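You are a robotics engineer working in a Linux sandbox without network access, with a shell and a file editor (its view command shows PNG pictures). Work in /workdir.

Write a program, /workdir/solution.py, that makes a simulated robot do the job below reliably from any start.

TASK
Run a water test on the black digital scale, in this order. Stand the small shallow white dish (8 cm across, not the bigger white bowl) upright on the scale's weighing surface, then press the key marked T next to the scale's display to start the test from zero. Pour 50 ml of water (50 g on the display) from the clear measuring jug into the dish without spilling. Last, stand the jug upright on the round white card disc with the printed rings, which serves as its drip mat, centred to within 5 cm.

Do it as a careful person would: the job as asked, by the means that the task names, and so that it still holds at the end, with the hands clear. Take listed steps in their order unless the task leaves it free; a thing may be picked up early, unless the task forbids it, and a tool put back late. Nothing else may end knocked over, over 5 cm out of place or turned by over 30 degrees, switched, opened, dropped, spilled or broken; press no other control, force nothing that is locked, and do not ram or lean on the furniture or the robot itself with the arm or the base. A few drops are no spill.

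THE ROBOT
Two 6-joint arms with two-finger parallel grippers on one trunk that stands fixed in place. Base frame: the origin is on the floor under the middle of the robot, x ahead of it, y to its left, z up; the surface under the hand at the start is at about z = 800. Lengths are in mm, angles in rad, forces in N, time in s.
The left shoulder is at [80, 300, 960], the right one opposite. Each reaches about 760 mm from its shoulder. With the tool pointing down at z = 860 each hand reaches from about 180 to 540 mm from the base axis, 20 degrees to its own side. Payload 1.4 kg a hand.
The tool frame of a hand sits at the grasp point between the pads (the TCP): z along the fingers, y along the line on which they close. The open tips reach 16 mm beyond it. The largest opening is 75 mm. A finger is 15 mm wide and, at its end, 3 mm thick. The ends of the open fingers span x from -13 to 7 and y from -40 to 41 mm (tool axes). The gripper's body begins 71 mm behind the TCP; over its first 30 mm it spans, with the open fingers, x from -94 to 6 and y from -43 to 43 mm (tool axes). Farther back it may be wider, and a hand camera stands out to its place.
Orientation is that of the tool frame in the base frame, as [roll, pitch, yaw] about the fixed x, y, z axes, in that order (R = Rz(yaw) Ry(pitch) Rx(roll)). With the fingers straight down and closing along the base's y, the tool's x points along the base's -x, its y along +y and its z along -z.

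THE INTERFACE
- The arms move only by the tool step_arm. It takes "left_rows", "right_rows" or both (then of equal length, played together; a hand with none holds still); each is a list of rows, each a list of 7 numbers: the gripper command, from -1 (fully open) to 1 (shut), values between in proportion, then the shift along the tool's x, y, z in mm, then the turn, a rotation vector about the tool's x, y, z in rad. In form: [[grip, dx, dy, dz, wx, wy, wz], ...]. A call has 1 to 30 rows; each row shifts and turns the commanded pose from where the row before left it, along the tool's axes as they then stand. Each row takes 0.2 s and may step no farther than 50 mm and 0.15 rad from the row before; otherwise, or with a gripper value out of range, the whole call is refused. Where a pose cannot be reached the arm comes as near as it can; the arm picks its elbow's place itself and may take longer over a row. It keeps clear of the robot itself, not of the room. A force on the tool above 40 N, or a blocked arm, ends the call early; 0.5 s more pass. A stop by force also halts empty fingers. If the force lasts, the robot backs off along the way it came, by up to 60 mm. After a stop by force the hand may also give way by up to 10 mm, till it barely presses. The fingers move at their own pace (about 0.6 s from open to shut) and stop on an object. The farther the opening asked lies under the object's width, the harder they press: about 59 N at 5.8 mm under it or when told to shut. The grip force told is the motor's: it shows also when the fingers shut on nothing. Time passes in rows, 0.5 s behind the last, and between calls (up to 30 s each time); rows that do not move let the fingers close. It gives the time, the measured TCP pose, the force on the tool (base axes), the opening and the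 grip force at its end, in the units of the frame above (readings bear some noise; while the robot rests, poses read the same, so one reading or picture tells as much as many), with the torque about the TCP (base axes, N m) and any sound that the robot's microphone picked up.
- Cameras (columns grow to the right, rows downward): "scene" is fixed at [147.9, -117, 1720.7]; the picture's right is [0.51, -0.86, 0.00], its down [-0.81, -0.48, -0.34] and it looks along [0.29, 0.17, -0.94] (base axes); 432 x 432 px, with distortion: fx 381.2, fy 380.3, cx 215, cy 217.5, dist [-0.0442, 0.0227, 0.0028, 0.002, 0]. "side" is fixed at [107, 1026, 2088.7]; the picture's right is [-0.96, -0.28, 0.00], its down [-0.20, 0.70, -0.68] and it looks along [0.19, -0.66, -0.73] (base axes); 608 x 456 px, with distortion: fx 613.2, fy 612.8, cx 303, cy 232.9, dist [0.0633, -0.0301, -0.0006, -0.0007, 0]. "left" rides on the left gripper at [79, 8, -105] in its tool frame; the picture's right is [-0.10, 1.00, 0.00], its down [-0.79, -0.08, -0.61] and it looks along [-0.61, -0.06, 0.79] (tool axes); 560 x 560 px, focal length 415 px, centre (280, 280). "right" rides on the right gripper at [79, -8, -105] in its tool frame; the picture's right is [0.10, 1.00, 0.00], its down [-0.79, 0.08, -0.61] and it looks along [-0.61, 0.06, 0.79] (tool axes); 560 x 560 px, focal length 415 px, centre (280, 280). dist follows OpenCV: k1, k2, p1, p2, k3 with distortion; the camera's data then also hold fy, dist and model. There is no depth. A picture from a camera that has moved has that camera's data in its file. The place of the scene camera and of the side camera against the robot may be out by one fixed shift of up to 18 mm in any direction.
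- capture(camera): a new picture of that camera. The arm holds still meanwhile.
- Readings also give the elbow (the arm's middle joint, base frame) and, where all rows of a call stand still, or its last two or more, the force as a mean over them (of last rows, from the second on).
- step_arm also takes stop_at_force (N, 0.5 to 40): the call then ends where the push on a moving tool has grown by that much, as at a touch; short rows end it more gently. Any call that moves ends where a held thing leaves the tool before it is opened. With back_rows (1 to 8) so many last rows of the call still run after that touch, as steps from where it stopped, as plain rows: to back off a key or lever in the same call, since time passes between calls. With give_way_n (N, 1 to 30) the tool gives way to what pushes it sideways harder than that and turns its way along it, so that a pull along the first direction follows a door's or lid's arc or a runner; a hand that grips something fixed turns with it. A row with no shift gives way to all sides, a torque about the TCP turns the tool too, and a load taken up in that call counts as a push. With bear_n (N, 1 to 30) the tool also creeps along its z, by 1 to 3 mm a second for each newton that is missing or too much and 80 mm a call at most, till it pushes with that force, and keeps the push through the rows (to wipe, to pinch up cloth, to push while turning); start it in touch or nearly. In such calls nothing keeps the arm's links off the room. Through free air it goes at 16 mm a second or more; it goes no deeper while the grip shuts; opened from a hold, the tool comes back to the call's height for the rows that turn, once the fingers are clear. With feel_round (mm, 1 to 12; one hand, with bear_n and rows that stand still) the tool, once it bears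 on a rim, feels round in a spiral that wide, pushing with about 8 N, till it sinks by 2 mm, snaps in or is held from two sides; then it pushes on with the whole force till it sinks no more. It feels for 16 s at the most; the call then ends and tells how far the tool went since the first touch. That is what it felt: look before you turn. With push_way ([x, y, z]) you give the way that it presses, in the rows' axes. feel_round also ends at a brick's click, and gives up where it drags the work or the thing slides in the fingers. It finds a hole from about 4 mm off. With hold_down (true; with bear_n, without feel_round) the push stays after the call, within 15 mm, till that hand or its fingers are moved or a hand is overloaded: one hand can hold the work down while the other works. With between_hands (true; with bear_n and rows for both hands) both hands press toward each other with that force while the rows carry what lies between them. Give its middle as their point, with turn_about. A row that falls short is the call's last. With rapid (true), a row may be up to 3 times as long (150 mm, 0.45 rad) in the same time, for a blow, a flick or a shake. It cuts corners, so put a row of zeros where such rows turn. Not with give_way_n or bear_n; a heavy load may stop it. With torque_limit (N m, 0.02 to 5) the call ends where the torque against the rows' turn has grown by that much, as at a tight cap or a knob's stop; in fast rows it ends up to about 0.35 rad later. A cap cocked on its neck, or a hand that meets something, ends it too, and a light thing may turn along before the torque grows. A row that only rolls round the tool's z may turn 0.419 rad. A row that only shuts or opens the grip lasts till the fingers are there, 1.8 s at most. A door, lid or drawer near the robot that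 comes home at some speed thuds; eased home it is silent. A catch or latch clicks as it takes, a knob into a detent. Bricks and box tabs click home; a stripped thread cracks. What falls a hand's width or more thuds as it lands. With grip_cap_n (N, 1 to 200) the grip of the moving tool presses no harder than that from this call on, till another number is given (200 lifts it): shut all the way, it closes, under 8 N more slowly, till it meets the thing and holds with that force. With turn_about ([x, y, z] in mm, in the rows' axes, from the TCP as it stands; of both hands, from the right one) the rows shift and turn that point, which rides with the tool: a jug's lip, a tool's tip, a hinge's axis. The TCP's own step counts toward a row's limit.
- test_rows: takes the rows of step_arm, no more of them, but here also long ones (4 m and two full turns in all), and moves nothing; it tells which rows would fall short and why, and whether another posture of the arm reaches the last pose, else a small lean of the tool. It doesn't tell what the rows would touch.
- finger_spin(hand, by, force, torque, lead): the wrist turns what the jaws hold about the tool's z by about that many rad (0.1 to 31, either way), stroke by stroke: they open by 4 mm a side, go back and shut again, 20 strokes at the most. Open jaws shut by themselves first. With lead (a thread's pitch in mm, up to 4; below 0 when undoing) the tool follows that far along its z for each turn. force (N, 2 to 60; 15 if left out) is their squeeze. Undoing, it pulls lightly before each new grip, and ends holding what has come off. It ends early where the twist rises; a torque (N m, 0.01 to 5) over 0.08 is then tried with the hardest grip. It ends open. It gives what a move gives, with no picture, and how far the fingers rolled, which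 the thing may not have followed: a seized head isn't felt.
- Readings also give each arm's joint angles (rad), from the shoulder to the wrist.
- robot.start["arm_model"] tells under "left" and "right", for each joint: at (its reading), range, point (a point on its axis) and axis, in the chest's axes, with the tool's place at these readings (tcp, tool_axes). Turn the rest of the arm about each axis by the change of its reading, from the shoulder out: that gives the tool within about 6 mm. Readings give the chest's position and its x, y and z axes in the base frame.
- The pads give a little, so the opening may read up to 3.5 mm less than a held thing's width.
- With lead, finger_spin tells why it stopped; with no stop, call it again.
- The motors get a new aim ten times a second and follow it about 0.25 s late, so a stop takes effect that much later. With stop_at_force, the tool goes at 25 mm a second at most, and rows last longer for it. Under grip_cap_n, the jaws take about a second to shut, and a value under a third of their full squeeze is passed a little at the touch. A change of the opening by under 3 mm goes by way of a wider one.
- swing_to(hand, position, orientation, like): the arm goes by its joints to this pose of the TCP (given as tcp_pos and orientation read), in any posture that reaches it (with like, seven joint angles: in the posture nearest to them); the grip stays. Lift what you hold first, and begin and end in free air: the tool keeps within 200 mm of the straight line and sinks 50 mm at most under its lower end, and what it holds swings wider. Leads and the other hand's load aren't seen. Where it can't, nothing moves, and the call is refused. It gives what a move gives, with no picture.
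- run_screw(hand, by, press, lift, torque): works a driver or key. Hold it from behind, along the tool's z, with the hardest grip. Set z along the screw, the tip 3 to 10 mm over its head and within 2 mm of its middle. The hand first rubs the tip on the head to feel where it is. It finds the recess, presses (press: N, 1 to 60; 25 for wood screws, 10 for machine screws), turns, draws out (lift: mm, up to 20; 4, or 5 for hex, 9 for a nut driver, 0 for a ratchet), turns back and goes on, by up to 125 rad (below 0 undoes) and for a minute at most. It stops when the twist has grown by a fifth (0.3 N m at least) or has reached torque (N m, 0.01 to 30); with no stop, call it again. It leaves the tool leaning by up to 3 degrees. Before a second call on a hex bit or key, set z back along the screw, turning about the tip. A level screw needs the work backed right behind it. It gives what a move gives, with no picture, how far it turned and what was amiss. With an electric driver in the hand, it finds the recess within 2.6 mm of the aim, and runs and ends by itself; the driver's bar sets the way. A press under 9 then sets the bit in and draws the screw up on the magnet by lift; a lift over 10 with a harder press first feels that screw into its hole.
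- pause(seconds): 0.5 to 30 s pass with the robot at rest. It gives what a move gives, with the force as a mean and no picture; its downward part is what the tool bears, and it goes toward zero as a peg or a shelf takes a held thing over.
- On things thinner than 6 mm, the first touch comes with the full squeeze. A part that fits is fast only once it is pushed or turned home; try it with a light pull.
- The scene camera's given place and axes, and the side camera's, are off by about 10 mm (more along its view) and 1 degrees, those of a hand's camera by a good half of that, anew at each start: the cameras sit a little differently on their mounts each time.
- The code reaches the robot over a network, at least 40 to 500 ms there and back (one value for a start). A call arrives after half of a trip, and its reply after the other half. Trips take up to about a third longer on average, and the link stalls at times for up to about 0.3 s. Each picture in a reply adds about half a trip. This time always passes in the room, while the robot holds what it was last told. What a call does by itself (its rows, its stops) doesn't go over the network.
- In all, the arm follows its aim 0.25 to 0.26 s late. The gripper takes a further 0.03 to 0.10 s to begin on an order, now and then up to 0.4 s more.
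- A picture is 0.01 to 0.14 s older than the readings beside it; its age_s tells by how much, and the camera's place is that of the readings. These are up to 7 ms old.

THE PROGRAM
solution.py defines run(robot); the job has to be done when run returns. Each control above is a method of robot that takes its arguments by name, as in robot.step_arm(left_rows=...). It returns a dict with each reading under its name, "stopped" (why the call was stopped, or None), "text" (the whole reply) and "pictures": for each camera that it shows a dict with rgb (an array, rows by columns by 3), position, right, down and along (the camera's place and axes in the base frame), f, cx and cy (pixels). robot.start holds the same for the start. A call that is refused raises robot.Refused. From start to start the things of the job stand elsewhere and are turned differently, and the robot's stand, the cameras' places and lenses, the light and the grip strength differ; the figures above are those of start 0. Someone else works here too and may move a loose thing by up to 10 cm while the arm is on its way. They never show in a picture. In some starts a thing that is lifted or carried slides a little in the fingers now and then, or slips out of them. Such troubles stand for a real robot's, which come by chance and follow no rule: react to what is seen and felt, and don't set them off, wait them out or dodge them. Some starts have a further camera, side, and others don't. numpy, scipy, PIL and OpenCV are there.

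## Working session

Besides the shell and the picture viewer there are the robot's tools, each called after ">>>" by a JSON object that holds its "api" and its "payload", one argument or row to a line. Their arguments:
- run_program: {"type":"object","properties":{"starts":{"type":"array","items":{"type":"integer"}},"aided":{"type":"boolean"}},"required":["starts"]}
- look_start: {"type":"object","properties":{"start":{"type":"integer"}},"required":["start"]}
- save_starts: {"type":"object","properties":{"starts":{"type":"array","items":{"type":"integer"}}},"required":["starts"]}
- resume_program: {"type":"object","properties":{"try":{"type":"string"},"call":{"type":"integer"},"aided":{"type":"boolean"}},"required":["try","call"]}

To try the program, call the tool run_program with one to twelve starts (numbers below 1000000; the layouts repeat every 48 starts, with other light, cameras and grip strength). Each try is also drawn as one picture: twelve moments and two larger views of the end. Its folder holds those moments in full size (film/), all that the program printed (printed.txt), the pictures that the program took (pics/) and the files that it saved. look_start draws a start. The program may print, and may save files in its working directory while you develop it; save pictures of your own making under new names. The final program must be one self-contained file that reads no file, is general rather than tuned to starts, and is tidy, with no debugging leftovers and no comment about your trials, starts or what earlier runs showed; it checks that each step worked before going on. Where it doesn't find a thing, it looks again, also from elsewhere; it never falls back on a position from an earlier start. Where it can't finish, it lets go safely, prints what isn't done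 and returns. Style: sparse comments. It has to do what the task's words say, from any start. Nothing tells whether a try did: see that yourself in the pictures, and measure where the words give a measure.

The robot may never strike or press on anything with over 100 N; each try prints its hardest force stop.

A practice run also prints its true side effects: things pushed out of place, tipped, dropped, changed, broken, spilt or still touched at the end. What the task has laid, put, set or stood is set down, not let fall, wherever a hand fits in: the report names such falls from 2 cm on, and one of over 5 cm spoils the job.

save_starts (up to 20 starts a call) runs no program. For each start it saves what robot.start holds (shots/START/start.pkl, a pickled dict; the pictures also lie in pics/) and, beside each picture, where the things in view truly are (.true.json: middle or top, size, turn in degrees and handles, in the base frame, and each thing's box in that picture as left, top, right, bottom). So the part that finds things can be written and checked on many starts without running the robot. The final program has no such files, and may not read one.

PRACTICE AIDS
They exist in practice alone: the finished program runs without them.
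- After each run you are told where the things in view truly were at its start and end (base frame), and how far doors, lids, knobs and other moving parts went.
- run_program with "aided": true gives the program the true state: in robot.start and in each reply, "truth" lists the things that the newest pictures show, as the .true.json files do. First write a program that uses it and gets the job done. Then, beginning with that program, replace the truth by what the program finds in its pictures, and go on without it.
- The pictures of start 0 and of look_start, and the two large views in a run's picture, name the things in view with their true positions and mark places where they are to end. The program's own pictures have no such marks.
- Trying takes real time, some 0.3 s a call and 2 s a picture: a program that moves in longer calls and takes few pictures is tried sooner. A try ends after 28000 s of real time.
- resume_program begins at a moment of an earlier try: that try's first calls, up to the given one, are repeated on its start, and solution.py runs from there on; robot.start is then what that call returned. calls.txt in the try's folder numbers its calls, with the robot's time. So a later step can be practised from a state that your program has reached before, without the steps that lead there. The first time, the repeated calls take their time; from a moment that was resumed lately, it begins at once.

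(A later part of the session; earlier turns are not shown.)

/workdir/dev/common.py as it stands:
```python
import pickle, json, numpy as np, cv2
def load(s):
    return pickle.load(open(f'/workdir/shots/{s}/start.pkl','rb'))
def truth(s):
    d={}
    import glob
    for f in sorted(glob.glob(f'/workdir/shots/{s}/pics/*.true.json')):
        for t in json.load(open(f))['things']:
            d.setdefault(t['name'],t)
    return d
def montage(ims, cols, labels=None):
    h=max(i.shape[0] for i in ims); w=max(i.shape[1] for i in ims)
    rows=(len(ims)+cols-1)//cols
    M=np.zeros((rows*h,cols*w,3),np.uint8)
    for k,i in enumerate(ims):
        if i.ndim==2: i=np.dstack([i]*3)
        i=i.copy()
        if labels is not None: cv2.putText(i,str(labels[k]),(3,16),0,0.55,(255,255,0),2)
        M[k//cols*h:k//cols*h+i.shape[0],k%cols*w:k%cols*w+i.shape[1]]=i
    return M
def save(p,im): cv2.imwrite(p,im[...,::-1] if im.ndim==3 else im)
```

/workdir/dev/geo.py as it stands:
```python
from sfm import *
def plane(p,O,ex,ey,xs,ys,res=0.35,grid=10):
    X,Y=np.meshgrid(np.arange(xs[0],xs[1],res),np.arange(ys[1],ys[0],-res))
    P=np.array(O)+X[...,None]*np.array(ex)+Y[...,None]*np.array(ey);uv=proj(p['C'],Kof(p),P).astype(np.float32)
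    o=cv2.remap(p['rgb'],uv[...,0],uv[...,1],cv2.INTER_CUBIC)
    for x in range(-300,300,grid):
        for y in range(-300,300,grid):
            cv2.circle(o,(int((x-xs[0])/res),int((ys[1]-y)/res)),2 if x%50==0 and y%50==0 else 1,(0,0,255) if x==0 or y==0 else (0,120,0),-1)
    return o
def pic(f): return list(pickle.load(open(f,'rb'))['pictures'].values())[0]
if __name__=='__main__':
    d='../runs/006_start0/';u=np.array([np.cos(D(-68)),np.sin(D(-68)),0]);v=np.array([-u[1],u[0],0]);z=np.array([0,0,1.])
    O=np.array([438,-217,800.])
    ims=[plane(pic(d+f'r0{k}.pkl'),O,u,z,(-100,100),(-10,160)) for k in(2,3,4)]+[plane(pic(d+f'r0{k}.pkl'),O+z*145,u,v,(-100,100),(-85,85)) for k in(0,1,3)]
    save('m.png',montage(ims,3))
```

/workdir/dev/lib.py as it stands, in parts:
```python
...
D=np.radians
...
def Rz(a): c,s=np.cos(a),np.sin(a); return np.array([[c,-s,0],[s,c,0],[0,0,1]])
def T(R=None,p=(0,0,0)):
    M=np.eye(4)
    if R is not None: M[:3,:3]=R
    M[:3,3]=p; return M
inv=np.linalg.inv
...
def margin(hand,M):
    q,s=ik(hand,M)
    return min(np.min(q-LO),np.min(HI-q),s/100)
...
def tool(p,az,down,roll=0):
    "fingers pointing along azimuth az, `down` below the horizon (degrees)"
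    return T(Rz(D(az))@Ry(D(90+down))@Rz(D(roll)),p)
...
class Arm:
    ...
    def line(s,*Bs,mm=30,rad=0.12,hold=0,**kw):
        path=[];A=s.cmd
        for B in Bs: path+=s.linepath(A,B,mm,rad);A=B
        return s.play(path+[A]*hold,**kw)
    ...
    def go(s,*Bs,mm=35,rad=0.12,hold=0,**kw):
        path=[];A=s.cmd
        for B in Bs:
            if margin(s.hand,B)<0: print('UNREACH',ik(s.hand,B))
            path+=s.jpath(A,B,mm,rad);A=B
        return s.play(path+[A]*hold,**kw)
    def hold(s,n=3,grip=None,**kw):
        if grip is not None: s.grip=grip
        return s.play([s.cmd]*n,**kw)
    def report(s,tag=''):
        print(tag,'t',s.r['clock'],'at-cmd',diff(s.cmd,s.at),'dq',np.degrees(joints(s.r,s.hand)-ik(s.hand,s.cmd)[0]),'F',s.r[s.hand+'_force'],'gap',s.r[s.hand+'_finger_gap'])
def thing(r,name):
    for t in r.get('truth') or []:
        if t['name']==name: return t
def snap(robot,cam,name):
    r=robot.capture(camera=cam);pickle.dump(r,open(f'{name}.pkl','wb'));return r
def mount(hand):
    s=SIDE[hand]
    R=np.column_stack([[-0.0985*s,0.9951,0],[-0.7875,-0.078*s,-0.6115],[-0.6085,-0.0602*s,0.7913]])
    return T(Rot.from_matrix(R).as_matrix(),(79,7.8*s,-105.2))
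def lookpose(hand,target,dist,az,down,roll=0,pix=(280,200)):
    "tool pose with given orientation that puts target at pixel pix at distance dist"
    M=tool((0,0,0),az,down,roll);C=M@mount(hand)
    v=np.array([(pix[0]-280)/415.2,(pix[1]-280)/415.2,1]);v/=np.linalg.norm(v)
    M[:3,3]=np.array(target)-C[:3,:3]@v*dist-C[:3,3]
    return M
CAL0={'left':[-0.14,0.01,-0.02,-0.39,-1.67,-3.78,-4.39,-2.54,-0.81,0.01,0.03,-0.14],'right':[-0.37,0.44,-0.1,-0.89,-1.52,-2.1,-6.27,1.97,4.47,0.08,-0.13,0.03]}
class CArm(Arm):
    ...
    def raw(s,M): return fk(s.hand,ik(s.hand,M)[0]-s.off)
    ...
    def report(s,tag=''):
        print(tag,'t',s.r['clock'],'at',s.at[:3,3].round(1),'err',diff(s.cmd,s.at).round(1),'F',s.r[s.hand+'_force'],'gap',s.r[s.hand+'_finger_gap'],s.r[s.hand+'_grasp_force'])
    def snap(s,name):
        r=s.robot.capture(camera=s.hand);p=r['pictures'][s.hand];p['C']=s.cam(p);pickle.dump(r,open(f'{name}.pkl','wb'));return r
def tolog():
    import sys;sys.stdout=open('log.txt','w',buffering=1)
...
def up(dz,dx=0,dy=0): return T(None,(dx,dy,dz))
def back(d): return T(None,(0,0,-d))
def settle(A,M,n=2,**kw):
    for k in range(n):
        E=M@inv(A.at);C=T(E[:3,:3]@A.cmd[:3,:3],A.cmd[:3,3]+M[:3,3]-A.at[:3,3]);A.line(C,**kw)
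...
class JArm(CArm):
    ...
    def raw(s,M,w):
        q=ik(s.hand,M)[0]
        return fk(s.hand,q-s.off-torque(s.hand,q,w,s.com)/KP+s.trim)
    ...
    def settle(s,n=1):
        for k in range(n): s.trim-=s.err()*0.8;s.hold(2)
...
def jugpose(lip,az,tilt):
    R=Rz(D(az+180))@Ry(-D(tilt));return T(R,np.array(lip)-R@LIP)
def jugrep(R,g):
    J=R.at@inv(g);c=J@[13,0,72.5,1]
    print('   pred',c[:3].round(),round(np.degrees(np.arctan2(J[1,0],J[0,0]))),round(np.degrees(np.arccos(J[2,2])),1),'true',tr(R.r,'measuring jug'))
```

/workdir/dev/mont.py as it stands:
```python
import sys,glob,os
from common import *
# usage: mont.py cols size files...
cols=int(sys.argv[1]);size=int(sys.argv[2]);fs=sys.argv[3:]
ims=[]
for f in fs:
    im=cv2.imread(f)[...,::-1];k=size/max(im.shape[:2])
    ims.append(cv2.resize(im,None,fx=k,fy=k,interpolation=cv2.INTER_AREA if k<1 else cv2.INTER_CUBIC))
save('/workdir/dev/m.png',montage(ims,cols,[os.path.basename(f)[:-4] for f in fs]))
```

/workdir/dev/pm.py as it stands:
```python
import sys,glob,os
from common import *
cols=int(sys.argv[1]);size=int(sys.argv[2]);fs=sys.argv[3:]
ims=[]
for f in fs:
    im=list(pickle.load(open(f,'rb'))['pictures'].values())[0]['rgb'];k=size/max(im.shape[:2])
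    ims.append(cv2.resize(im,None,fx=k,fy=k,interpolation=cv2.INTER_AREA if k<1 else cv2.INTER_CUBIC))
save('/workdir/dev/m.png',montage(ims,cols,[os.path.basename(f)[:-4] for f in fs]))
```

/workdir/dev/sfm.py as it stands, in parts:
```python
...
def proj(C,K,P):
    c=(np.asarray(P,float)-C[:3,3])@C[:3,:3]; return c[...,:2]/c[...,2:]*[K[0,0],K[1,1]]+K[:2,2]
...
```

View /workdir/dev/m.png

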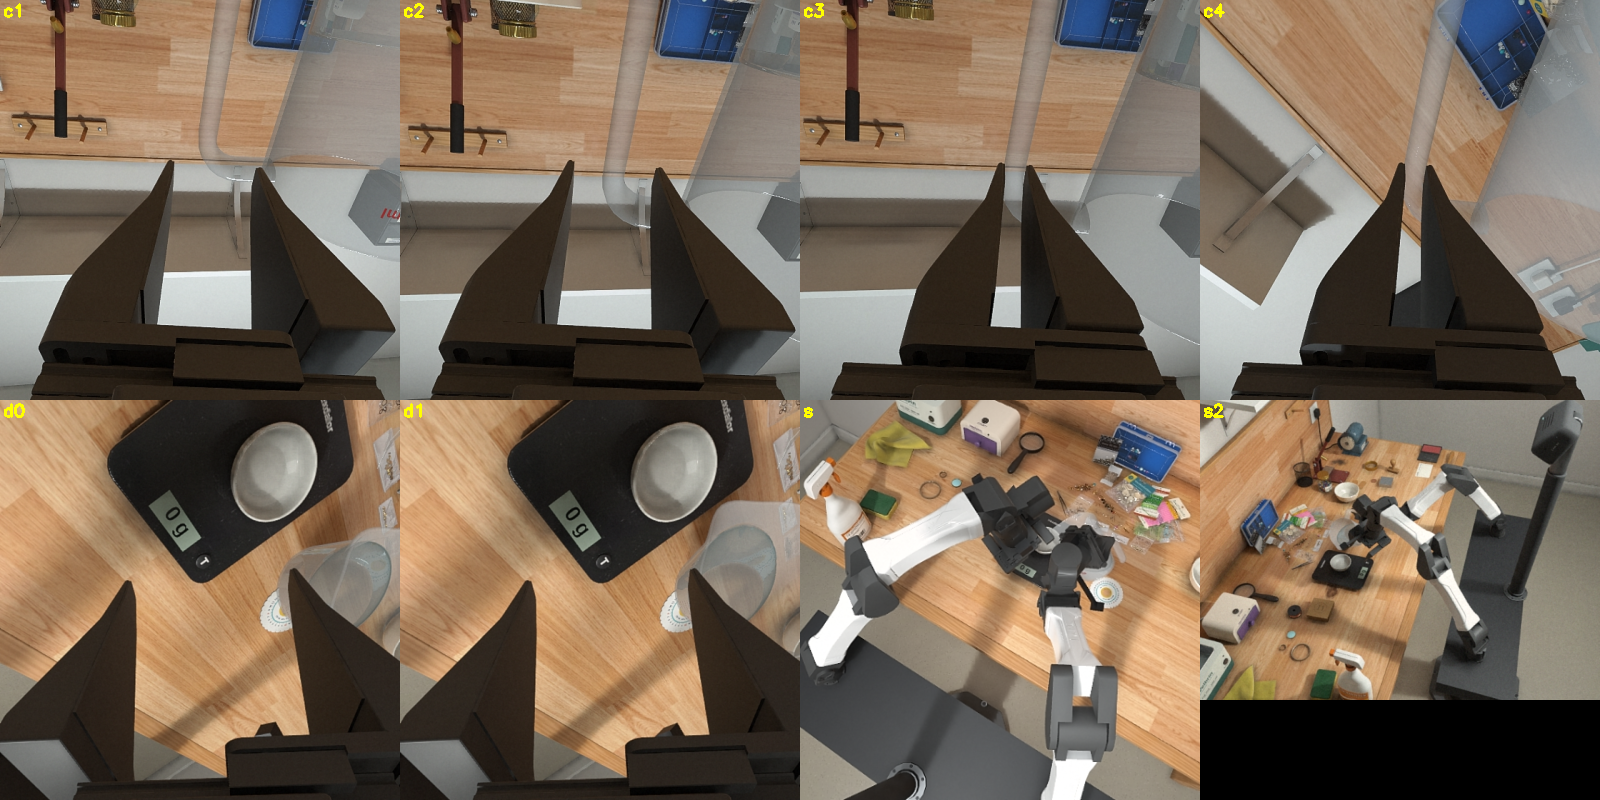

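```bash
cd /workdir/dev; cat >> lib.py <<'E'
def adopt(R,g,M,w=6):
    R.w=R.wnow=w;R.com=(inv(g)@[0,0,40,1])[:3];R.cmd=M;R.sent=R.raw(M,w)
E
cat > ../solution.py <<'E'
import sys,os; sys.path.insert(0,'/workdir/dev')
from lib import *
def run(robot):
    tolog()
    L,R=JArm(robot,'left',CAL0['left']),JArm(robot,'right',CAL0['right'],1)
    g=tool((93,0,112),90,5,0)
    lip=np.array([648,22,905.]);az=85
    adopt(R,g,jugpose(lip,az,44)@g)
    M=lookpose('left',(620,20,840),300,-5,55,70,(280,150));print(M,margin('left',M))
    L.go(M);L.snap('d00')
    k=0
    for t in list(np.arange(45,58.1,1)):
        R.line(jugpose(lip,az,t)@g,rad=.01);R.report(t);jugrep(R,g)
        k+=1;L.snap(f'e{k:02d}');r=robot.pause(seconds=2);k+=1;L.snap(f'e{k:02d}')
    R.line(jugpose(lip,az,44)@g,rad=.05);L.snap('f')
E
```

```text
(no output)
```

>>> {"api": "resume_program", "payload": {
  "try": "008_start0",
  "call": 75,
  "aided": true
}}

```text
start 0: the program ran to its end; ended at 161 s after 60 calls; force stops 0; side effects: jug tipped; spilled 422 ml or g; something was spilt; picture: runs/009_start0/film.png
truly, at the start (base frame, mm): dip dish middle [378.0, 207.0, 815.0], turned 29.0 degrees; kitchen scale pan top [658.0, 40.0, 818.0], turned -90.0 degrees; kitchen scale tare button middle [554.0, -15.0, 819.0], slid to -0.0 (shut 0.0, open 2.0); measuring jug middle [438.0, -217.0, 872.0], turned -68.0 degrees; braiding disc middle [618.0, -185.0, 801.0], turned 141.0 degrees; spray bottle middle [405.0, 525.0, 935.0], turned -180.0 degrees; gift box lid middle [645.0, 255.0, 824.0], turned -86.0 degrees; gift box middle [645.0, 255.0, 815.0], turned -86.0 degrees; sponge middle [515.0, 525.0, 816.0]; spray bottle trigger middle [442.0, 525.0, 1025.0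], turned to -0.0 degrees (shut 0.0, open 20.0); silver bangle middle [645.0, 430.0, 804.0], turned -90.0 degrees; steel bench block middle [645.0, -570.0, 810.0], turned -85.0 degrees; eye pin middle [793.0, -204.0, 801.0], turned -87.0 degrees; bead bowl middle [795.0, -410.0, 826.0], turned -90.0 degrees; resin pendant middle [713.0, 373.0, 803.0], turned -30.0 degrees; eye pin bag middle [818.0, -208.0, 801.0], turned -90.0 degrees
truly, at the end (base frame, mm): dip dish middle [648.0, 46.0, 833.0], turned 12.0 degrees; kitchen scale pan top [658.0, 40.0, 818.0], turned -90.0 degrees; kitchen scale tare button middle [554.0, -15.0, 819.0], slid to -0.0 (shut 0.0, open 2.0); measuring jug middle [783.0, -93.0, 852.0], turned -39.0 degrees; braiding disc middle [618.0, -185.0, 801.0], turned 141.0 degrees; kitchen scale middle [640.0, 40.0, 809.0], turned -90.0 degrees; crimp bead packet middle [795.0, -146.0, 802.0], turned -90.0 degrees; gift box lid middle [645.0, 255.0, 824.0], turned -86.0 degrees; crimp tube packet middle [818.0, -79.0, 805.0], turned -99.0 degrees; gift box middle [645.0, 255.0, 815.0], turned -86.0 degrees; eye pin bag middle [818.0, -208.0, 801.0], turned -90.0 degrees; cord hank middle [857.0, -199.0, 807.0], turned -90.0 degrees; green zip bag middle [862.0, -209.0, 807.0], turned -90.0 degrees; tweezers middle [812.0, 57.0, 803.0], turned -90.0 degrees; tweezer leg middle [823.0, 59.0, 803.0], turned to -0.0 degrees (shut 0.0, open 8.0); glitter yarn hank middle [891.0, -231.0, 803.0], turned -90.0 degrees
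truly, parts that move: kitchen scale tare button slides from 0 (shut) to 2 (open) mm: -0 at the start, -0 to -0 on the way, -0 at the end; spray bottle trigger turns from 0 (shut) to 20 (open) degrees: -0 at the start, -0 to -0 on the way, -0 at the end; tweezer leg turns from 0 (shut) to 8 (open) degrees: -0 at the start, -0 to -0 on the way, -0 at the end; eye pin bag zip turns from 0 (shut) to 80 (open) degrees: -0 at the start, -0 to -0 on the way, -0 at the end; dark bracelet last link turns from 0 (shut) to 100 (open) degrees: -0 at the start, -0 to -0 on the way, -0 at the end; green bag zip turns from 0 (shut) to 80 (open) degrees: -0 at the start, -0 to -0 on the way, -0 at the end
```

```bash
cd /workdir/dev; d=$(ls -d ../runs/* | tail -1); cut -c1-110 $d/log.txt | tail -22; python3 - <<E
from common import *
import glob
fs=sorted(glob.glob('$d/e*.pkl'))[8:]+['$d/f.pkl']
ims=[list(pickle.load(open(f,'rb'))['pictures'].values())[0]['rgb'] for f in fs]
save('m2.png',ims[12])
save('m.png',montage([i[40:330,120:440] for i in ims],6,[f[-7:-4] for f in fs]))
E
```

```text
   pred [640. -88. 915.] -95 44.2 true ([650.0, -88.0, 913.0], -89.0, 43, [799.0, 1028.0], {})
49.0 t 117.3 err [ 0.5 -6.6 -8.8  4.9 -0.9  0.2] dq [-1.1 -0.4  2.4 -2.3 -1.5  4.7] q [ 31.  39.  91. -36.  39
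   pred [640. -87. 915.] -95 44.1 true ([650.0, -88.0, 914.0], -89.0, 43, [799.0, 1028.0], {})
50.0 t 121.6 err [  0.5  -8.5 -11.2   5.9  -1.    0.2] dq [-1.3 -0.5  3.  -2.7 -1.8  5.7] q [ 31.  39.  90. -3
   pred [640. -87. 915.] -95 44.1 true ([650.0, -88.0, 914.0], -89.0, 43, [800.0, 1028.0], {})
51.0 t 125.9 err [  0.3 -10.2 -13.5   6.8  -1.1   0.1] dq [-1.5 -0.6  3.6 -3.2 -2.   6.7] q [ 31.  40.  90. -3
   pred [640. -87. 915.] -95 44.1 true ([650.0, -88.0, 914.0], -89.0, 43, [800.0, 1027.0], {})
52.0 t 130.2 err [  0.2 -12.  -15.8   7.8  -1.2   0.3] dq [-1.8 -0.8  4.3 -3.6 -2.5  7.7] q [ 31.  40.  89. -3
   pred [640. -87. 915.] -95 44.1 true ([650.0, -87.0, 913.0], -90.0, 43, [800.0, 1027.0], {})
53.0 t 134.6 err [  0.1 -13.8 -18.    8.8  -1.2   0.3] dq [-2.  -1.   4.9 -4.  -2.7  8.8] q [ 32.  40.  89. -3
   pred [640. -87. 915.] -95 44.1 true ([651.0, -87.0, 913.0], -90.0, 43, [800.0, 1027.0], {})
54.0 t 138.8 err [  0.  -15.7 -20.3   9.8  -1.3   0.3] dq [-2.2 -1.1  5.5 -4.4 -3.   9.8] q [ 32.  40.  88. -3
   pred [640. -87. 915.] -95 44.1 true ([651.0, -87.0, 913.0], -90.0, 42, [800.0, 1027.0], {})
55.0 t 143.2 err [ -0.2 -17.6 -22.2  10.8  -1.4   0.3] dq [-2.5 -1.4  6.2 -4.7 -3.3 10.8] q [ 32.  40.  87. -3
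   pred [640. -87. 915.] -95 44.1 true ([651.0, -87.0, 913.0], -90.0, 42, [799.0, 1027.0], {})
56.0 t 147.5 err [ -0.3 -19.6 -24.4  11.8  -1.5   0.3] dq [-2.7 -1.6  6.8 -5.1 -3.6 11.9] q [ 32.  41.  87. -3
   pred [640. -87. 915.] -95 44.1 true ([651.0, -87.0, 913.0], -90.0, 42, [799.0, 1027.0], {})
57.0 t 151.8 err [ -0.4 -21.6 -26.6  12.8  -1.6   0.3] dq [-3.  -1.8  7.5 -5.4 -3.9 12.9] q [ 32.  41.  86. -3
   pred [641. -87. 915.] -95 44.1 true ([651.0, -87.0, 913.0], -90.0, 42, [799.0, 1027.0], {})
58.0 t 156.1 err [ -0.6 -23.6 -28.6  13.8  -1.7   0.3] dq [-3.2 -2.   8.2 -5.8 -4.2 13.9] q [ 33.  41.  85. -3
   pred [641. -87. 915.] -95 44.1 true ([651.0, -87.0, 913.0], -90.0, 42, [799.0, 1027.0], {})
STOP stopped in row 4 (right hand): the held thing left the tool; the commanded pose is now the measured one
```

View /workdir/dev/m.png

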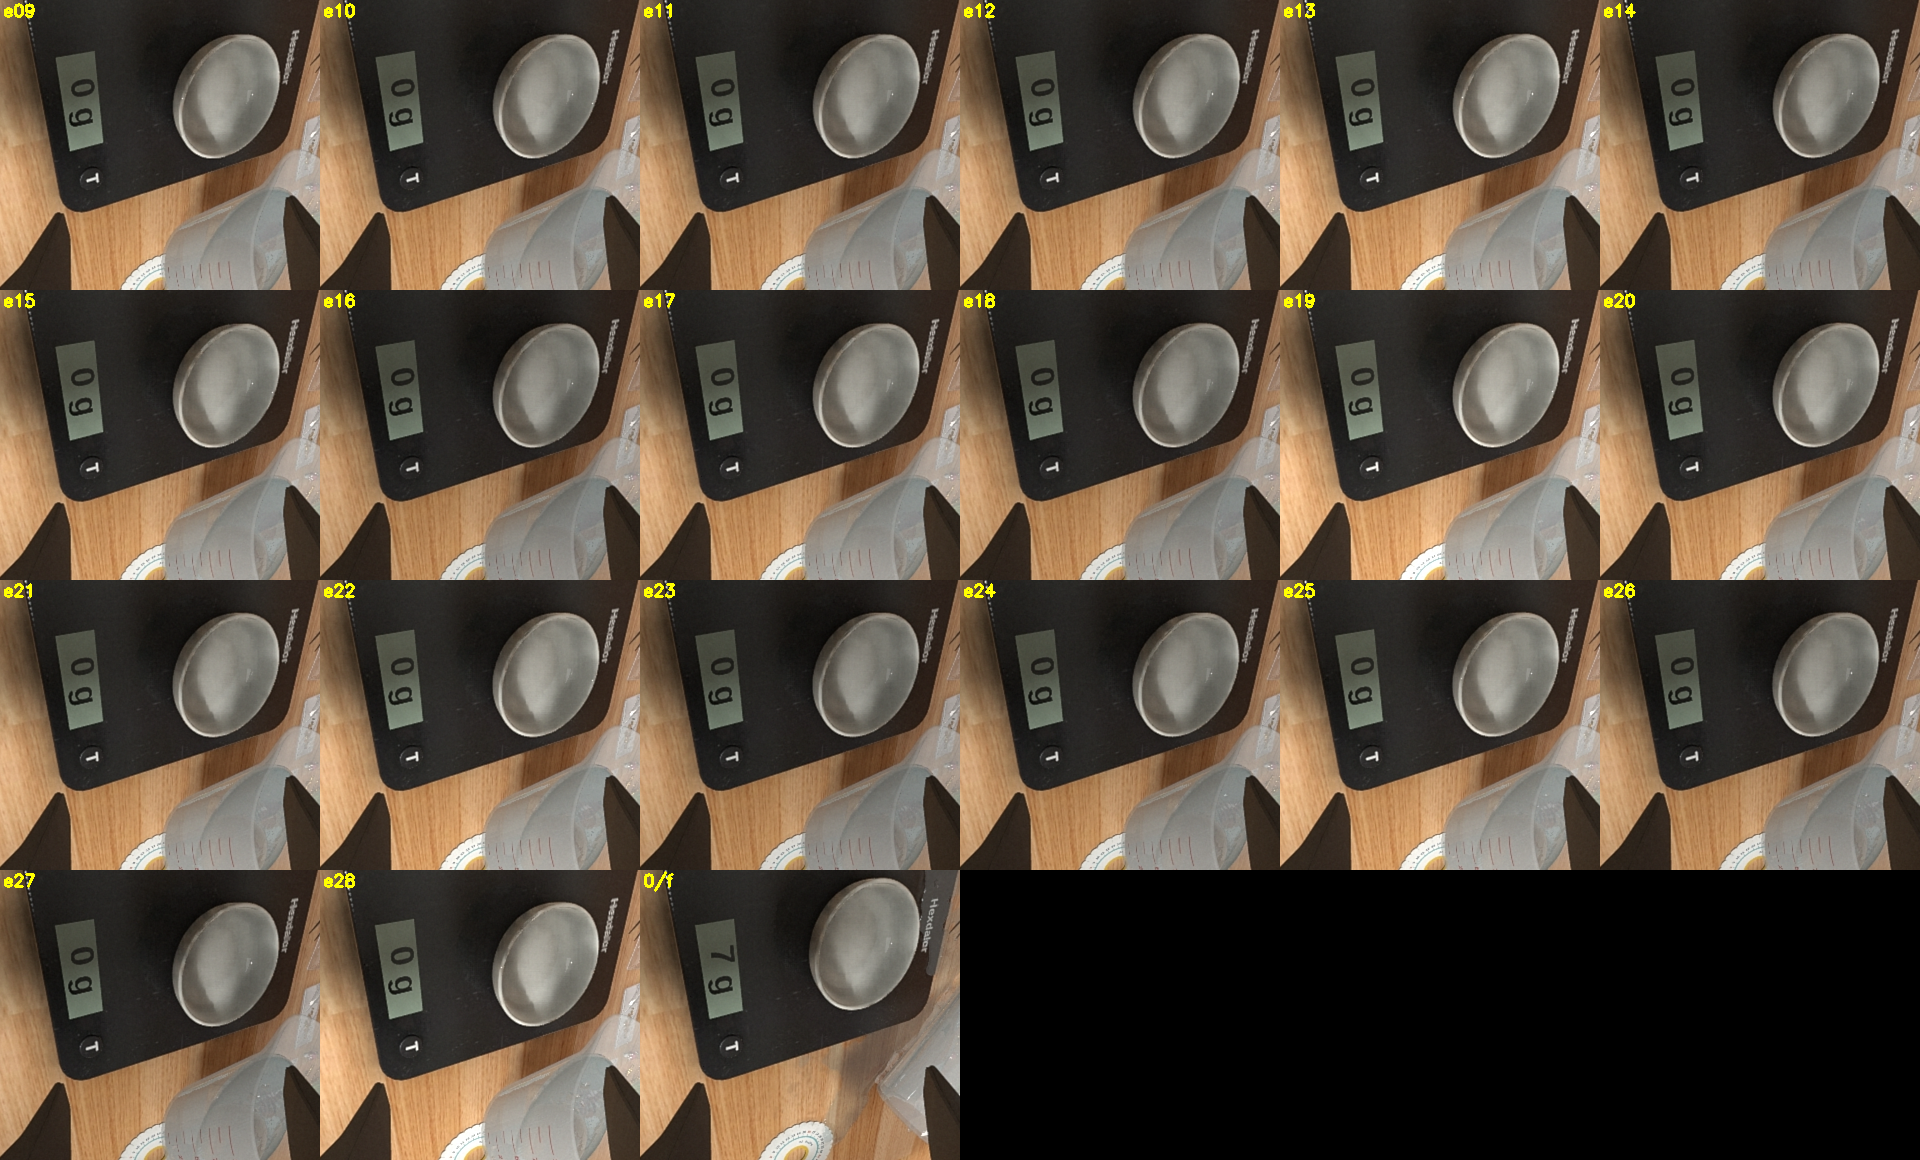

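```bash
cd /workdir/dev; d=$(ls -d ../runs/* | tail -1); head -12 $d/log.txt | cut -c1-250; ls $d/film; python3 mont.py 3 500 $d/film/0[069]*.png
```

```text
[[ -0.197   0.797   0.571 516.446]
 [  0.961   0.274  -0.05   53.124]
 [ -0.196   0.539  -0.819 980.785]
 [  0.      0.      0.      1.   ]] 0.49213502148306304
['left hand out of reach, approached as far as the arm can: row 6 (row 6: the arm would meet the other arm; short by 5.0 mm and 0.07 rad)']
45.0 t 99.9 err [ 0.7 -0.8  0.3  0.8 -0.4  0.1] dq [-0.2 -0.1  0.3 -0.6 -0.4  0.6] q [ 30.  39.  93. -38.  38. -42.] gap 9.6 58.9
   pred [640. -89. 915.] -95 44.1 true ([650.0, -90.0, 913.0], -89.0, 43, [799.0, 1027.0], {})
46.0 t 104.2 err [ 0.8 -2.2 -1.9  1.8 -0.6  0. ] dq [-0.4 -0.   0.7 -1.1 -0.5  1.6] q [ 30.  39.  93. -37.  38. -43.] gap 9.6 59.0
   pred [640. -88. 915.] -95 44.1 true ([650.0, -89.0, 913.0], -89.0, 43, [799.0, 1027.0], {})
47.0 t 108.6 err [ 0.6 -3.5 -4.2  2.8 -0.7  0.2] dq [-0.6 -0.2  1.3 -1.5 -0.9  2.5] q [ 30.  39.  92. -37.  39. -44.] gap 9.6 59.6
   pred [640. -88. 915.] -95 44.2 true ([650.0, -89.0, 913.0], -89.0, 43, [799.0, 1027.0], {})
48.0 t 113.0 err [ 0.6 -5.1 -6.5  3.7 -0.8  0.2] dq [-0.8 -0.3  1.8 -1.9 -1.2  3.6] q [ 30.  39.  92. -36.  39. -45.] gap 9.6 59.2
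00_63s.png
01_68s.png
02_79s.png
03_88s.png
04_94s.png
05_100s.png
06_113s.png
07_120s.png
08_129s.png
09_137s.png
10_155s.png
11_161s.png
```

View /workdir/dev/m.png

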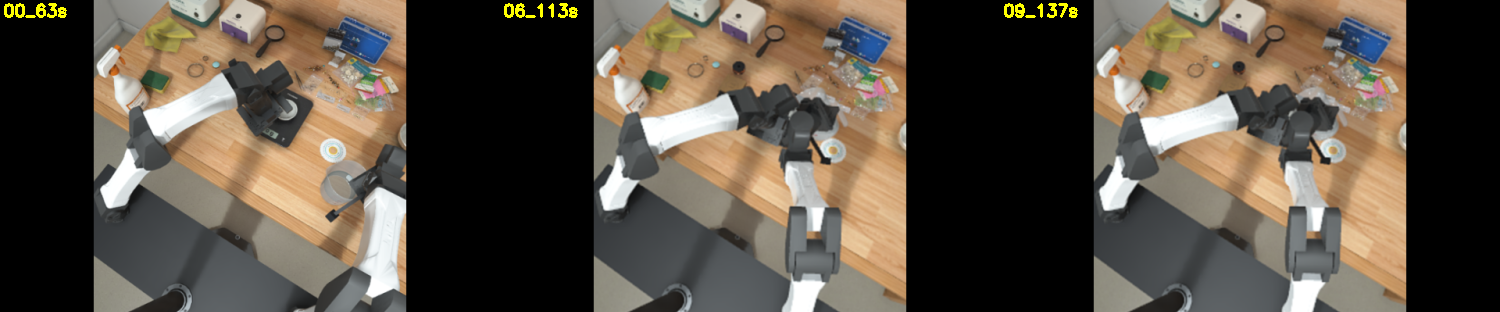

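```bash
cd /workdir/dev; cat >> lib.py <<'E'
def handle_in_tool(R):
    t=thing(R.r,'measuring jug');h=np.array(t['handles'][0]);return (inv(R.at)@np.r_[h,1])[:3].round(1),t['centre'],t['yaw'],t['tilt']
E
cat > ../solution.py <<'E'
import sys,os; sys.path.insert(0,'/workdir/dev')
from lib import *
def run(robot):
    tolog()
    L,R=JArm(robot,'left',CAL0['left']),JArm(robot,'right',CAL0['right'],0)
    robot.capture(camera='scene')
    J=T(Rz(D(-84)),(488.6,-254.1,800))
    g=tool((93,12,112),90,5,0)
    G=J@g
    R.line(up(30)@R.cmd)
    R.go(up(110)@J@tool((93,0,112),90,30,0)@back(40),J@tool((93,0,112),90,25,0)@back(60));print(handle_in_tool(R))
    R.line(G@back(55));R.settle();print(handle_in_tool(R))
    M=lookpose('left',(470,-340,900),420,-60,45,0,(280,250));print(M[:3,3],margin('left',M))
    for d in(30,20,10,0):
        R.line(G@back(d),mm=10);R.report(d);print(handle_in_tool(R))
    R.settle();R.snap('c0');print(handle_in_tool(R))
    for gr in(.3,.5,.65,.8,1):
        R.hold(4,gr);R.report(gr);print(handle_in_tool(R))
    R.snap('c1')
    R.w=6;R.com=(inv(g)@[0,0,40,1])[:3];R.hold(8);R.report('ff');jugrep(R,g)
    R.line(up(60)@G,mm=6);R.report('lift');jugrep(R,g);print(handle_in_tool(R))
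    R.line(T(Rz(D(-50)),(500,-60,900))@g,mm=12,rad=.04);jugrep(R,g)
E
sed -i 's/^    M=lookpose.*$/    L.go(tool((380,260,1000),0,60,0))/' ../solution.py
```

```text
(no output)
```

>>> {"api": "resume_program", "payload": {
  "try": "007_start0",
  "call": 53,
  "aided": true
}}

```text
start 0: the program ran to its end; ended at 99 s after 21 calls; force stops 0; side effects: jug is still touched; picture: runs/010_start0/film.png
truly, at the start (base frame, mm): dip dish middle [378.0, 207.0, 815.0], turned 29.0 degrees; kitchen scale pan top [658.0, 40.0, 818.0], turned -90.0 degrees; kitchen scale tare button middle [554.0, -15.0, 819.0], slid to -0.0 (shut 0.0, open 2.0); measuring jug middle [438.0, -217.0, 872.0], turned -68.0 degrees; braiding disc middle [618.0, -185.0, 801.0], turned 141.0 degrees; spray bottle middle [405.0, 525.0, 935.0], turned -180.0 degrees; gift box lid middle [645.0, 255.0, 824.0], turned -86.0 degrees; gift box middle [645.0, 255.0, 815.0], turned -86.0 degrees; sponge middle [515.0, 525.0, 816.0]; spray bottle trigger middle [442.0, 525.0, 1025.0], turned to -0.0 degrees (shut 0.0, open 20.0); silver bangle middle [645.0, 430.0, 804.0], turned -90.0 degrees; steel bench block middle [645.0, -570.0, 810.0], turned -85.0 degrees; eye pin middle [793.0, -204.0, 801.0], turned -87.0 degrees; bead bowl middle [795.0, -410.0, 826.0], turned -90.0 degrees; resin pendant middle [713.0, 373.0, 803.0], turned -30.0 degrees; eye pin bag middle [818.0, -208.0, 801.0], turned -90.0 degrees
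truly, at the end (base frame, mm): dip dish middle [651.0, 32.0, 833.0], turned 3.0 degrees; kitchen scale pan top [658.0, 40.0, 818.0], turned -90.0 degrees; kitchen scale tare button middle [554.0, -15.0, 819.0], slid to -0.0 (shut 0.0, open 2.0); measuring jug middle [520.0, -56.0, 972.0], turned -45.0 degrees; braiding disc middle [618.0, -185.0, 801.0], turned 141.0 degrees; kitchen scale middle [640.0, 40.0, 809.0], turned -90.0 degrees; spray bottle trigger middle [442.0, 525.0, 1025.0], turned to -0.0 degrees (shut 0.0, open 20.0); spray bottle middle [405.0, 525.0, 935.0], turned -180.0 degrees; crimp bead packet middle [795.0, -146.0, 802.0], turned -90.0 degrees; gift box lid middle [645.0, 255.0, 824.0], turned -86.0 degrees; crimp tube packet middle [803.0, -68.0, 804.0], turned -90.0 degrees; gift box middle [645.0, 255.0, 815.0], turned -86.0 degrees; eye pin bag middle [818.0, -208.0, 801.0], turned -90.0 degrees; sponge middle [515.0, 525.0, 816.0]; head pin bag middle [831.0, 5.0, 803.0], turned -90.0 degrees; cord hank middle [857.0, -199.0, 807.0], turned -90.0 degrees
truly, parts that move: kitchen scale tare button slides from 0 (shut) to 2 (open) mm: -0 at the start, -0 to -0 on the way, -0 at the end; spray bottle trigger turns from 0 (shut) to 20 (open) degrees: -0 at the start, -0 to -0 on the way, -0 at the end; tweezer leg turns from 0 (shut) to 8 (open) degrees: -0 at the start, -0 to -0 on the way, -0 at the end
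```

```bash
cd /workdir/dev; d=$(ls -d ../runs/* | tail -1); cut -c1-200 $d/log.txt; python3 pm.py 3 560 $d/c[01].pkl ../runs/006_start0/gr2.pkl
```

```text
(array([40.8, -0.5, 76.5]), [490.0, -267.0, 872.0], -84.0, 0)
(array([36.2, -0.2, 45.5]), [490.0, -267.0, 872.0], -84.0, 0)
30 t 75.9 err [-1.7 -2.   3.2 -0.1 -0.6  0.2] dq [-0.6 -0.4  0.4 -0.6 -0.9 -0. ] q [-14.  17. 154. -76. -20.  -2.] gap 37.4 0.1
(array([36.2,  1.3, 23.2]), [490.0, -267.0, 872.0], -84.0, 0)
20 t 77.0 err [-1.9 -1.9  0.9 -0.1 -0.3  0.2] dq [-0.6 -0.1  0.4 -0.7 -0.7 -0.1] q [-13.  18. 152. -75. -19.  -2.] gap 37.4 0.1
(array([33.4,  1. , 16.4]), [491.0, -267.0, 872.0], -82.0, 0)
10 t 77.9 err [-4.  -2.9 -0.2 -0.1 -0.1 -0.1] dq [-0.7 -0.3  0.8 -0.5 -0.6 -0.1] q [-13.  20. 150. -74. -19.  -2.] gap 37.4 0.1
(array([31.5,  1. , 15.6]), [494.0, -268.0, 872.0], -79.0, 0)
0 t 79.0 err [-4.3 -3.1 -1.2 -0.1  0.1 -0.1] dq [-0.7 -0.2  0.9 -0.5 -0.7 -0.2] q [-12.  21. 148. -74. -18.  -2.] gap 37.4 0.0
(array([29.6,  0.1, 15.8]), [498.0, -269.0, 872.0], -75.0, 0)
(array([29.1,  0.2, 16.6]), [500.0, -270.0, 872.0], -73.0, 0)
0.3 t 82.0 err [-0.2 -0.8 -0.7 -0.1  0.2 -0.3] dq [ 0.  -0.1  0.   0.3  0.3 -0.2] q [-12.  21. 148. -74. -18.  -2.] gap 26.2 0.0
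(array([30. , -1.1, 15.7]), [500.0, -270.0, 872.0], -73.0, 0)
0.5 t 83.8 err [-0.2 -0.4 -0.9 -0.1  0.2 -0.1] dq [-0.   0.  -0.   0.2  0.  -0.2] q [-12.  21. 148. -74. -18.  -2.] gap 18.2 0.1
(array([29.8, -1.5, 15.7]), [500.0, -270.0, 872.0], -73.0, 0)
0.65 t 85.4 err [ 0.2 -1.  -0.9 -0.1  0.2 -0.3] dq [ 0.   0.1 -0.1  0.2  0.4 -0.1] q [-12.  21. 148. -74. -18.  -2.] gap 13.4 0.4
(array([29.9, -0.8, 15.3]), [500.0, -269.0, 872.0], -73.0, 0)
0.8 t 87.3 err [ 0.1 -1.5 -1.7 -0.4  0.3 -0.4] dq [ 0.   0.2 -0.   0.2  0.5 -0.4] q [-12.  21. 148. -74. -18.  -2.] gap 10.6 30.5
(array([28.9, -0.3, 16.4]), [500.0, -269.0, 873.0], -73.0, 0)
1 t 88.8 err [ 0.3 -1.6 -2.6 -0.7  0.1 -0.3] dq [-0.   0.6 -0.  -0.4  0.3 -0.7] q [-12.  21. 148. -74. -18.  -2.] gap 9.6 58.8
(array([29.1,  1. , 16.3]), [507.0, -267.0, 873.0], -78.0, 1)
ff t 91.5 err [ 1.   0.2 -0.5 -0.  -0.2  0.1] dq [ 0.   0.4 -0.2 -0.4 -0.  -0. ] q [-12.  21. 148. -74. -18.  -2.] gap 9.9 58.9
   pred [ 491. -267.  872.] -84 0.2 true ([509.0, -265.0, 873.0], -78.0, 1, [799.0, 947.0], {})
lift t 94.2 err [-0.2 -0.2 -7.5  0.2  1.1  0.1] dq [-0.1  0.9 -0.   0.3 -0.1 -0. ] q [-12.   7. 144. -56. -18.  -2.] gap 9.9 59.0
   pred [ 489. -267.  926.] -84 1.1 true ([507.0, -265.0, 925.0], -79.0, 0, [852.0, 997.0], {})
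(array([31.9, -0. , 16.6]), [507.0, -265.0, 925.0], -79.0, 0)
   pred [507. -69. 974.] -50 0.1 true ([520.0, -56.0, 972.0], -45.0, 1, [898.0, 1047.0], {})
```

View /workdir/dev/m.png

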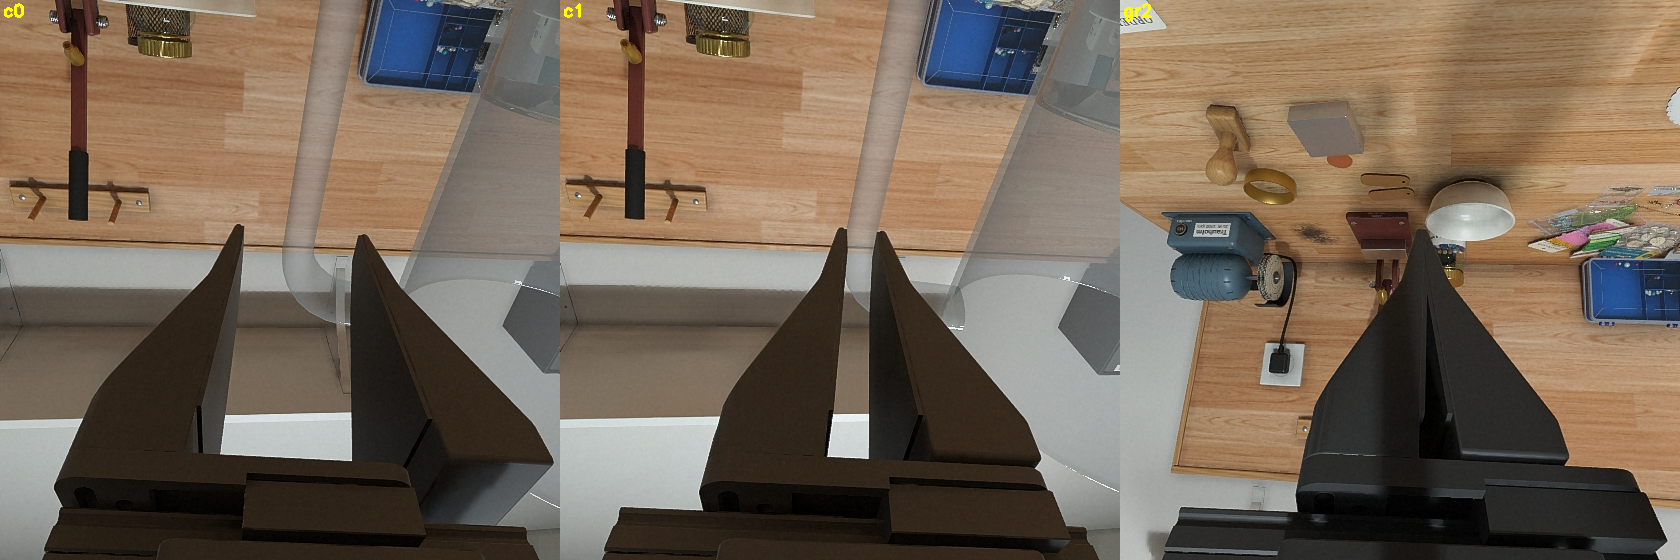

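```bash
cd /workdir/dev; cat > ../solution.py <<'E'
import sys,os; sys.path.insert(0,'/workdir/dev')
from lib import *
def run(robot):
    tolog()
    L,R=JArm(robot,'left',CAL0['left']),JArm(robot,'right',CAL0['right'],0)
    R.line(T(None,(0,-40,35))@R.cmd)
    R.go(tool((480,-380,1050),-10,55,0))
    L.line(T(None,(0,0,60))@L.cmd)
    R.go(tool((620,-170,1000),0,10,0));R.settle()
    L.go(tool((560,200,1060),-45,25,60));L.settle()
    r=L.snap('a');pickle.dump(R.at,open('a_at.pk','wb'))
    R.go(tool((620,-170,1000),0,10,-90));R.settle()
    r=L.snap('b');pickle.dump(R.at,open('b_at.pk','wb'))
E
python3 -c "
from sfm import *
M=tool((560,200,1060),-45,25,60);print(margin('left',M));C=M@mount('left');K=np.array([[415,0,280],[0,415,280],[0,0,1]])
print(proj(C,K,[[620,-170,1000],[500,-170,920],[400,-170,1100]]))
best=[]
for az in range(-80,30,10):
 for dn in range(-20,60,10):
  for ro in range(-110,111,20):
    M=lookpose('left',(540,-170,1000),380,az,dn,ro,(280,170));C=M@mount('left')
    if margin('left',M)>.05 and min(M[2,3],C[2,3])>900: best.append((C[1,3],az,dn,ro,C[:3,3],M[:3,3]))
print(sorted(best,key=lambda b:-b[0])[:3])
"
```

```text
0.6612255980429047
[[261.449 277.314]
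 [149.171 320.843]
 [221.833 487.227]]
[(np.float64(209.3833559157606), -80, 20, 30, array([ 560.456,  209.383, 1007.059]), array([ 535.901,   82.267, 1031.704])), (np.float64(209.31494788996804), -70, 10, 50, array([531.618, 209.315, 978.789]), array([ 508.134,   82.237, 1004.645])), (np.float64(209.28282231518324), -70, 0, 90, array([ 558.259,  209.283, 1014.531]), array([ 520.004,   83.408, 1006.731]))]
```

```bash
cd /workdir/dev; sed -i "s/L.go(tool((560,200,1060),-45,25,60))/L.go(tool((450,200,1020),-30,30,30),lookpose('left',(540,-170,1000),380,-80,20,30,(280,170)))/" ../solution.py
```

```text
(no output)
```

>>> {"api": "run_program", "payload": {
  "starts": [0]
}}

```text
start 0: the program ran to its end; ended at 19 s after 11 calls; force stops 0; side effects: none; picture: runs/011_start0/film.png
truly, at the start (base frame, mm): dip dish middle [378.0, 207.0, 815.0], turned 29.0 degrees; kitchen scale pan top [658.0, 40.0, 818.0], turned -90.0 degrees; kitchen scale tare button middle [554.0, -15.0, 819.0], slid to -0.0 (shut 0.0, open 2.0); measuring jug middle [438.0, -217.0, 872.0], turned -68.0 degrees; braiding disc middle [618.0, -185.0, 801.0], turned 141.0 degrees; spray bottle middle [405.0, 525.0, 935.0], turned -180.0 degrees; gift box lid middle [645.0, 255.0, 824.0], turned -86.0 degrees; gift box middle [645.0, 255.0, 815.0], turned -86.0 degrees; sponge middle [515.0, 525.0, 816.0]; spray bottle trigger middle [442.0, 525.0, 1025.0], turned to -0.0 degrees (shut 0.0, open 20.0); silver bangle middle [645.0, 430.0, 804.0], turned -90.0 degrees; steel bench block middle [645.0, -570.0, 810.0], turned -85.0 degrees; eye pin middle [793.0, -204.0, 801.0], turned -87.0 degrees; bead bowl middle [795.0, -410.0, 826.0], turned -90.0 degrees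; resin pendant middle [713.0, 373.0, 803.0], turned -30.0 degrees; eye pin bag middle [818.0, -208.0, 801.0], turned -90.0 degrees
truly, at the end (base frame, mm): dip dish middle [378.0, 207.0, 815.0], turned 29.0 degrees; kitchen scale pan top [658.0, 40.0, 818.0], turned -90.0 degrees; kitchen scale tare button middle [554.0, -15.0, 819.0], slid to -0.0 (shut 0.0, open 2.0); measuring jug middle [461.0, -217.0, 872.0], turned -62.0 degrees; braiding disc middle [618.0, -185.0, 801.0], turned 141.0 degrees; kitchen scale middle [640.0, 40.0, 809.0], turned -90.0 degrees; eye pin middle [789.0, -194.0, 801.0], turned -90.0 degrees; eye pin middle [791.0, -198.0, 801.0], turned -88.0 degrees; crimp bead packet middle [795.0, -146.0, 802.0], turned -90.0 degrees; eye pin middle [793.0, -204.0, 801.0], turned -87.0 degrees; eye pin middle [794.0, -209.0, 801.0], turned -90.0 degrees; eye pin middle [795.0, -211.0, 801.0], turned -91.0 degrees; eye pin middle [796.0, -210.0, 801.0], turned -92.0 degrees; eye pin bag middle [818.0, -208.0, 801.0], turned -90.0 degrees; drop earring middle [820.0, -120.0, 806.0], turned -90.0 degrees; crimp tube packet middle [803.0, -68.0, 804.0], turned -90.0 degrees
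truly, parts that move: kitchen scale tare button slides from 0 (shut) to 2 (open) mm: -0 at the start, -0 to -0 on the way, -0 at the end; spray bottle trigger turns from 0 (shut) to 20 (open) degrees: -0 at the start, -0 to -0 on the way, -0 at the end; eye pin bag zip turns from 0 (shut) to 80 (open) degrees: -0 at the start, -0 to -0 on the way, -0 at the end; dark bracelet last link turns from 0 (shut) to 100 (open) degrees: -0 at the start, -0 to -0 on the way, -0 at the end
```

```bash
cd /workdir/dev; d=$(ls -d ../runs/* | tail -1); cat $d/log.txt; python3 - <<E
from geo import *
A=pickle.load(open('$d/a_at.pk','rb'));B=pickle.load(open('$d/b_at.pk','rb'))
a=plane(pic('$d/a.pkl'),(A@[0,19,0,1])[:3],A[:3,2],-A[:3,0],(-220,40),(-120,140),.33)
b=plane(pic('$d/b.pkl'),(B@[0,0,0,1])[:3],B[:3,2],B[:3,1],(-220,40),(-120,140),.33)
f=lambda i:(255*(i/255.)**.55).astype(np.uint8)
save('m.png',montage([f(a),f(b)],2))
E
```

```text
(no output)
```

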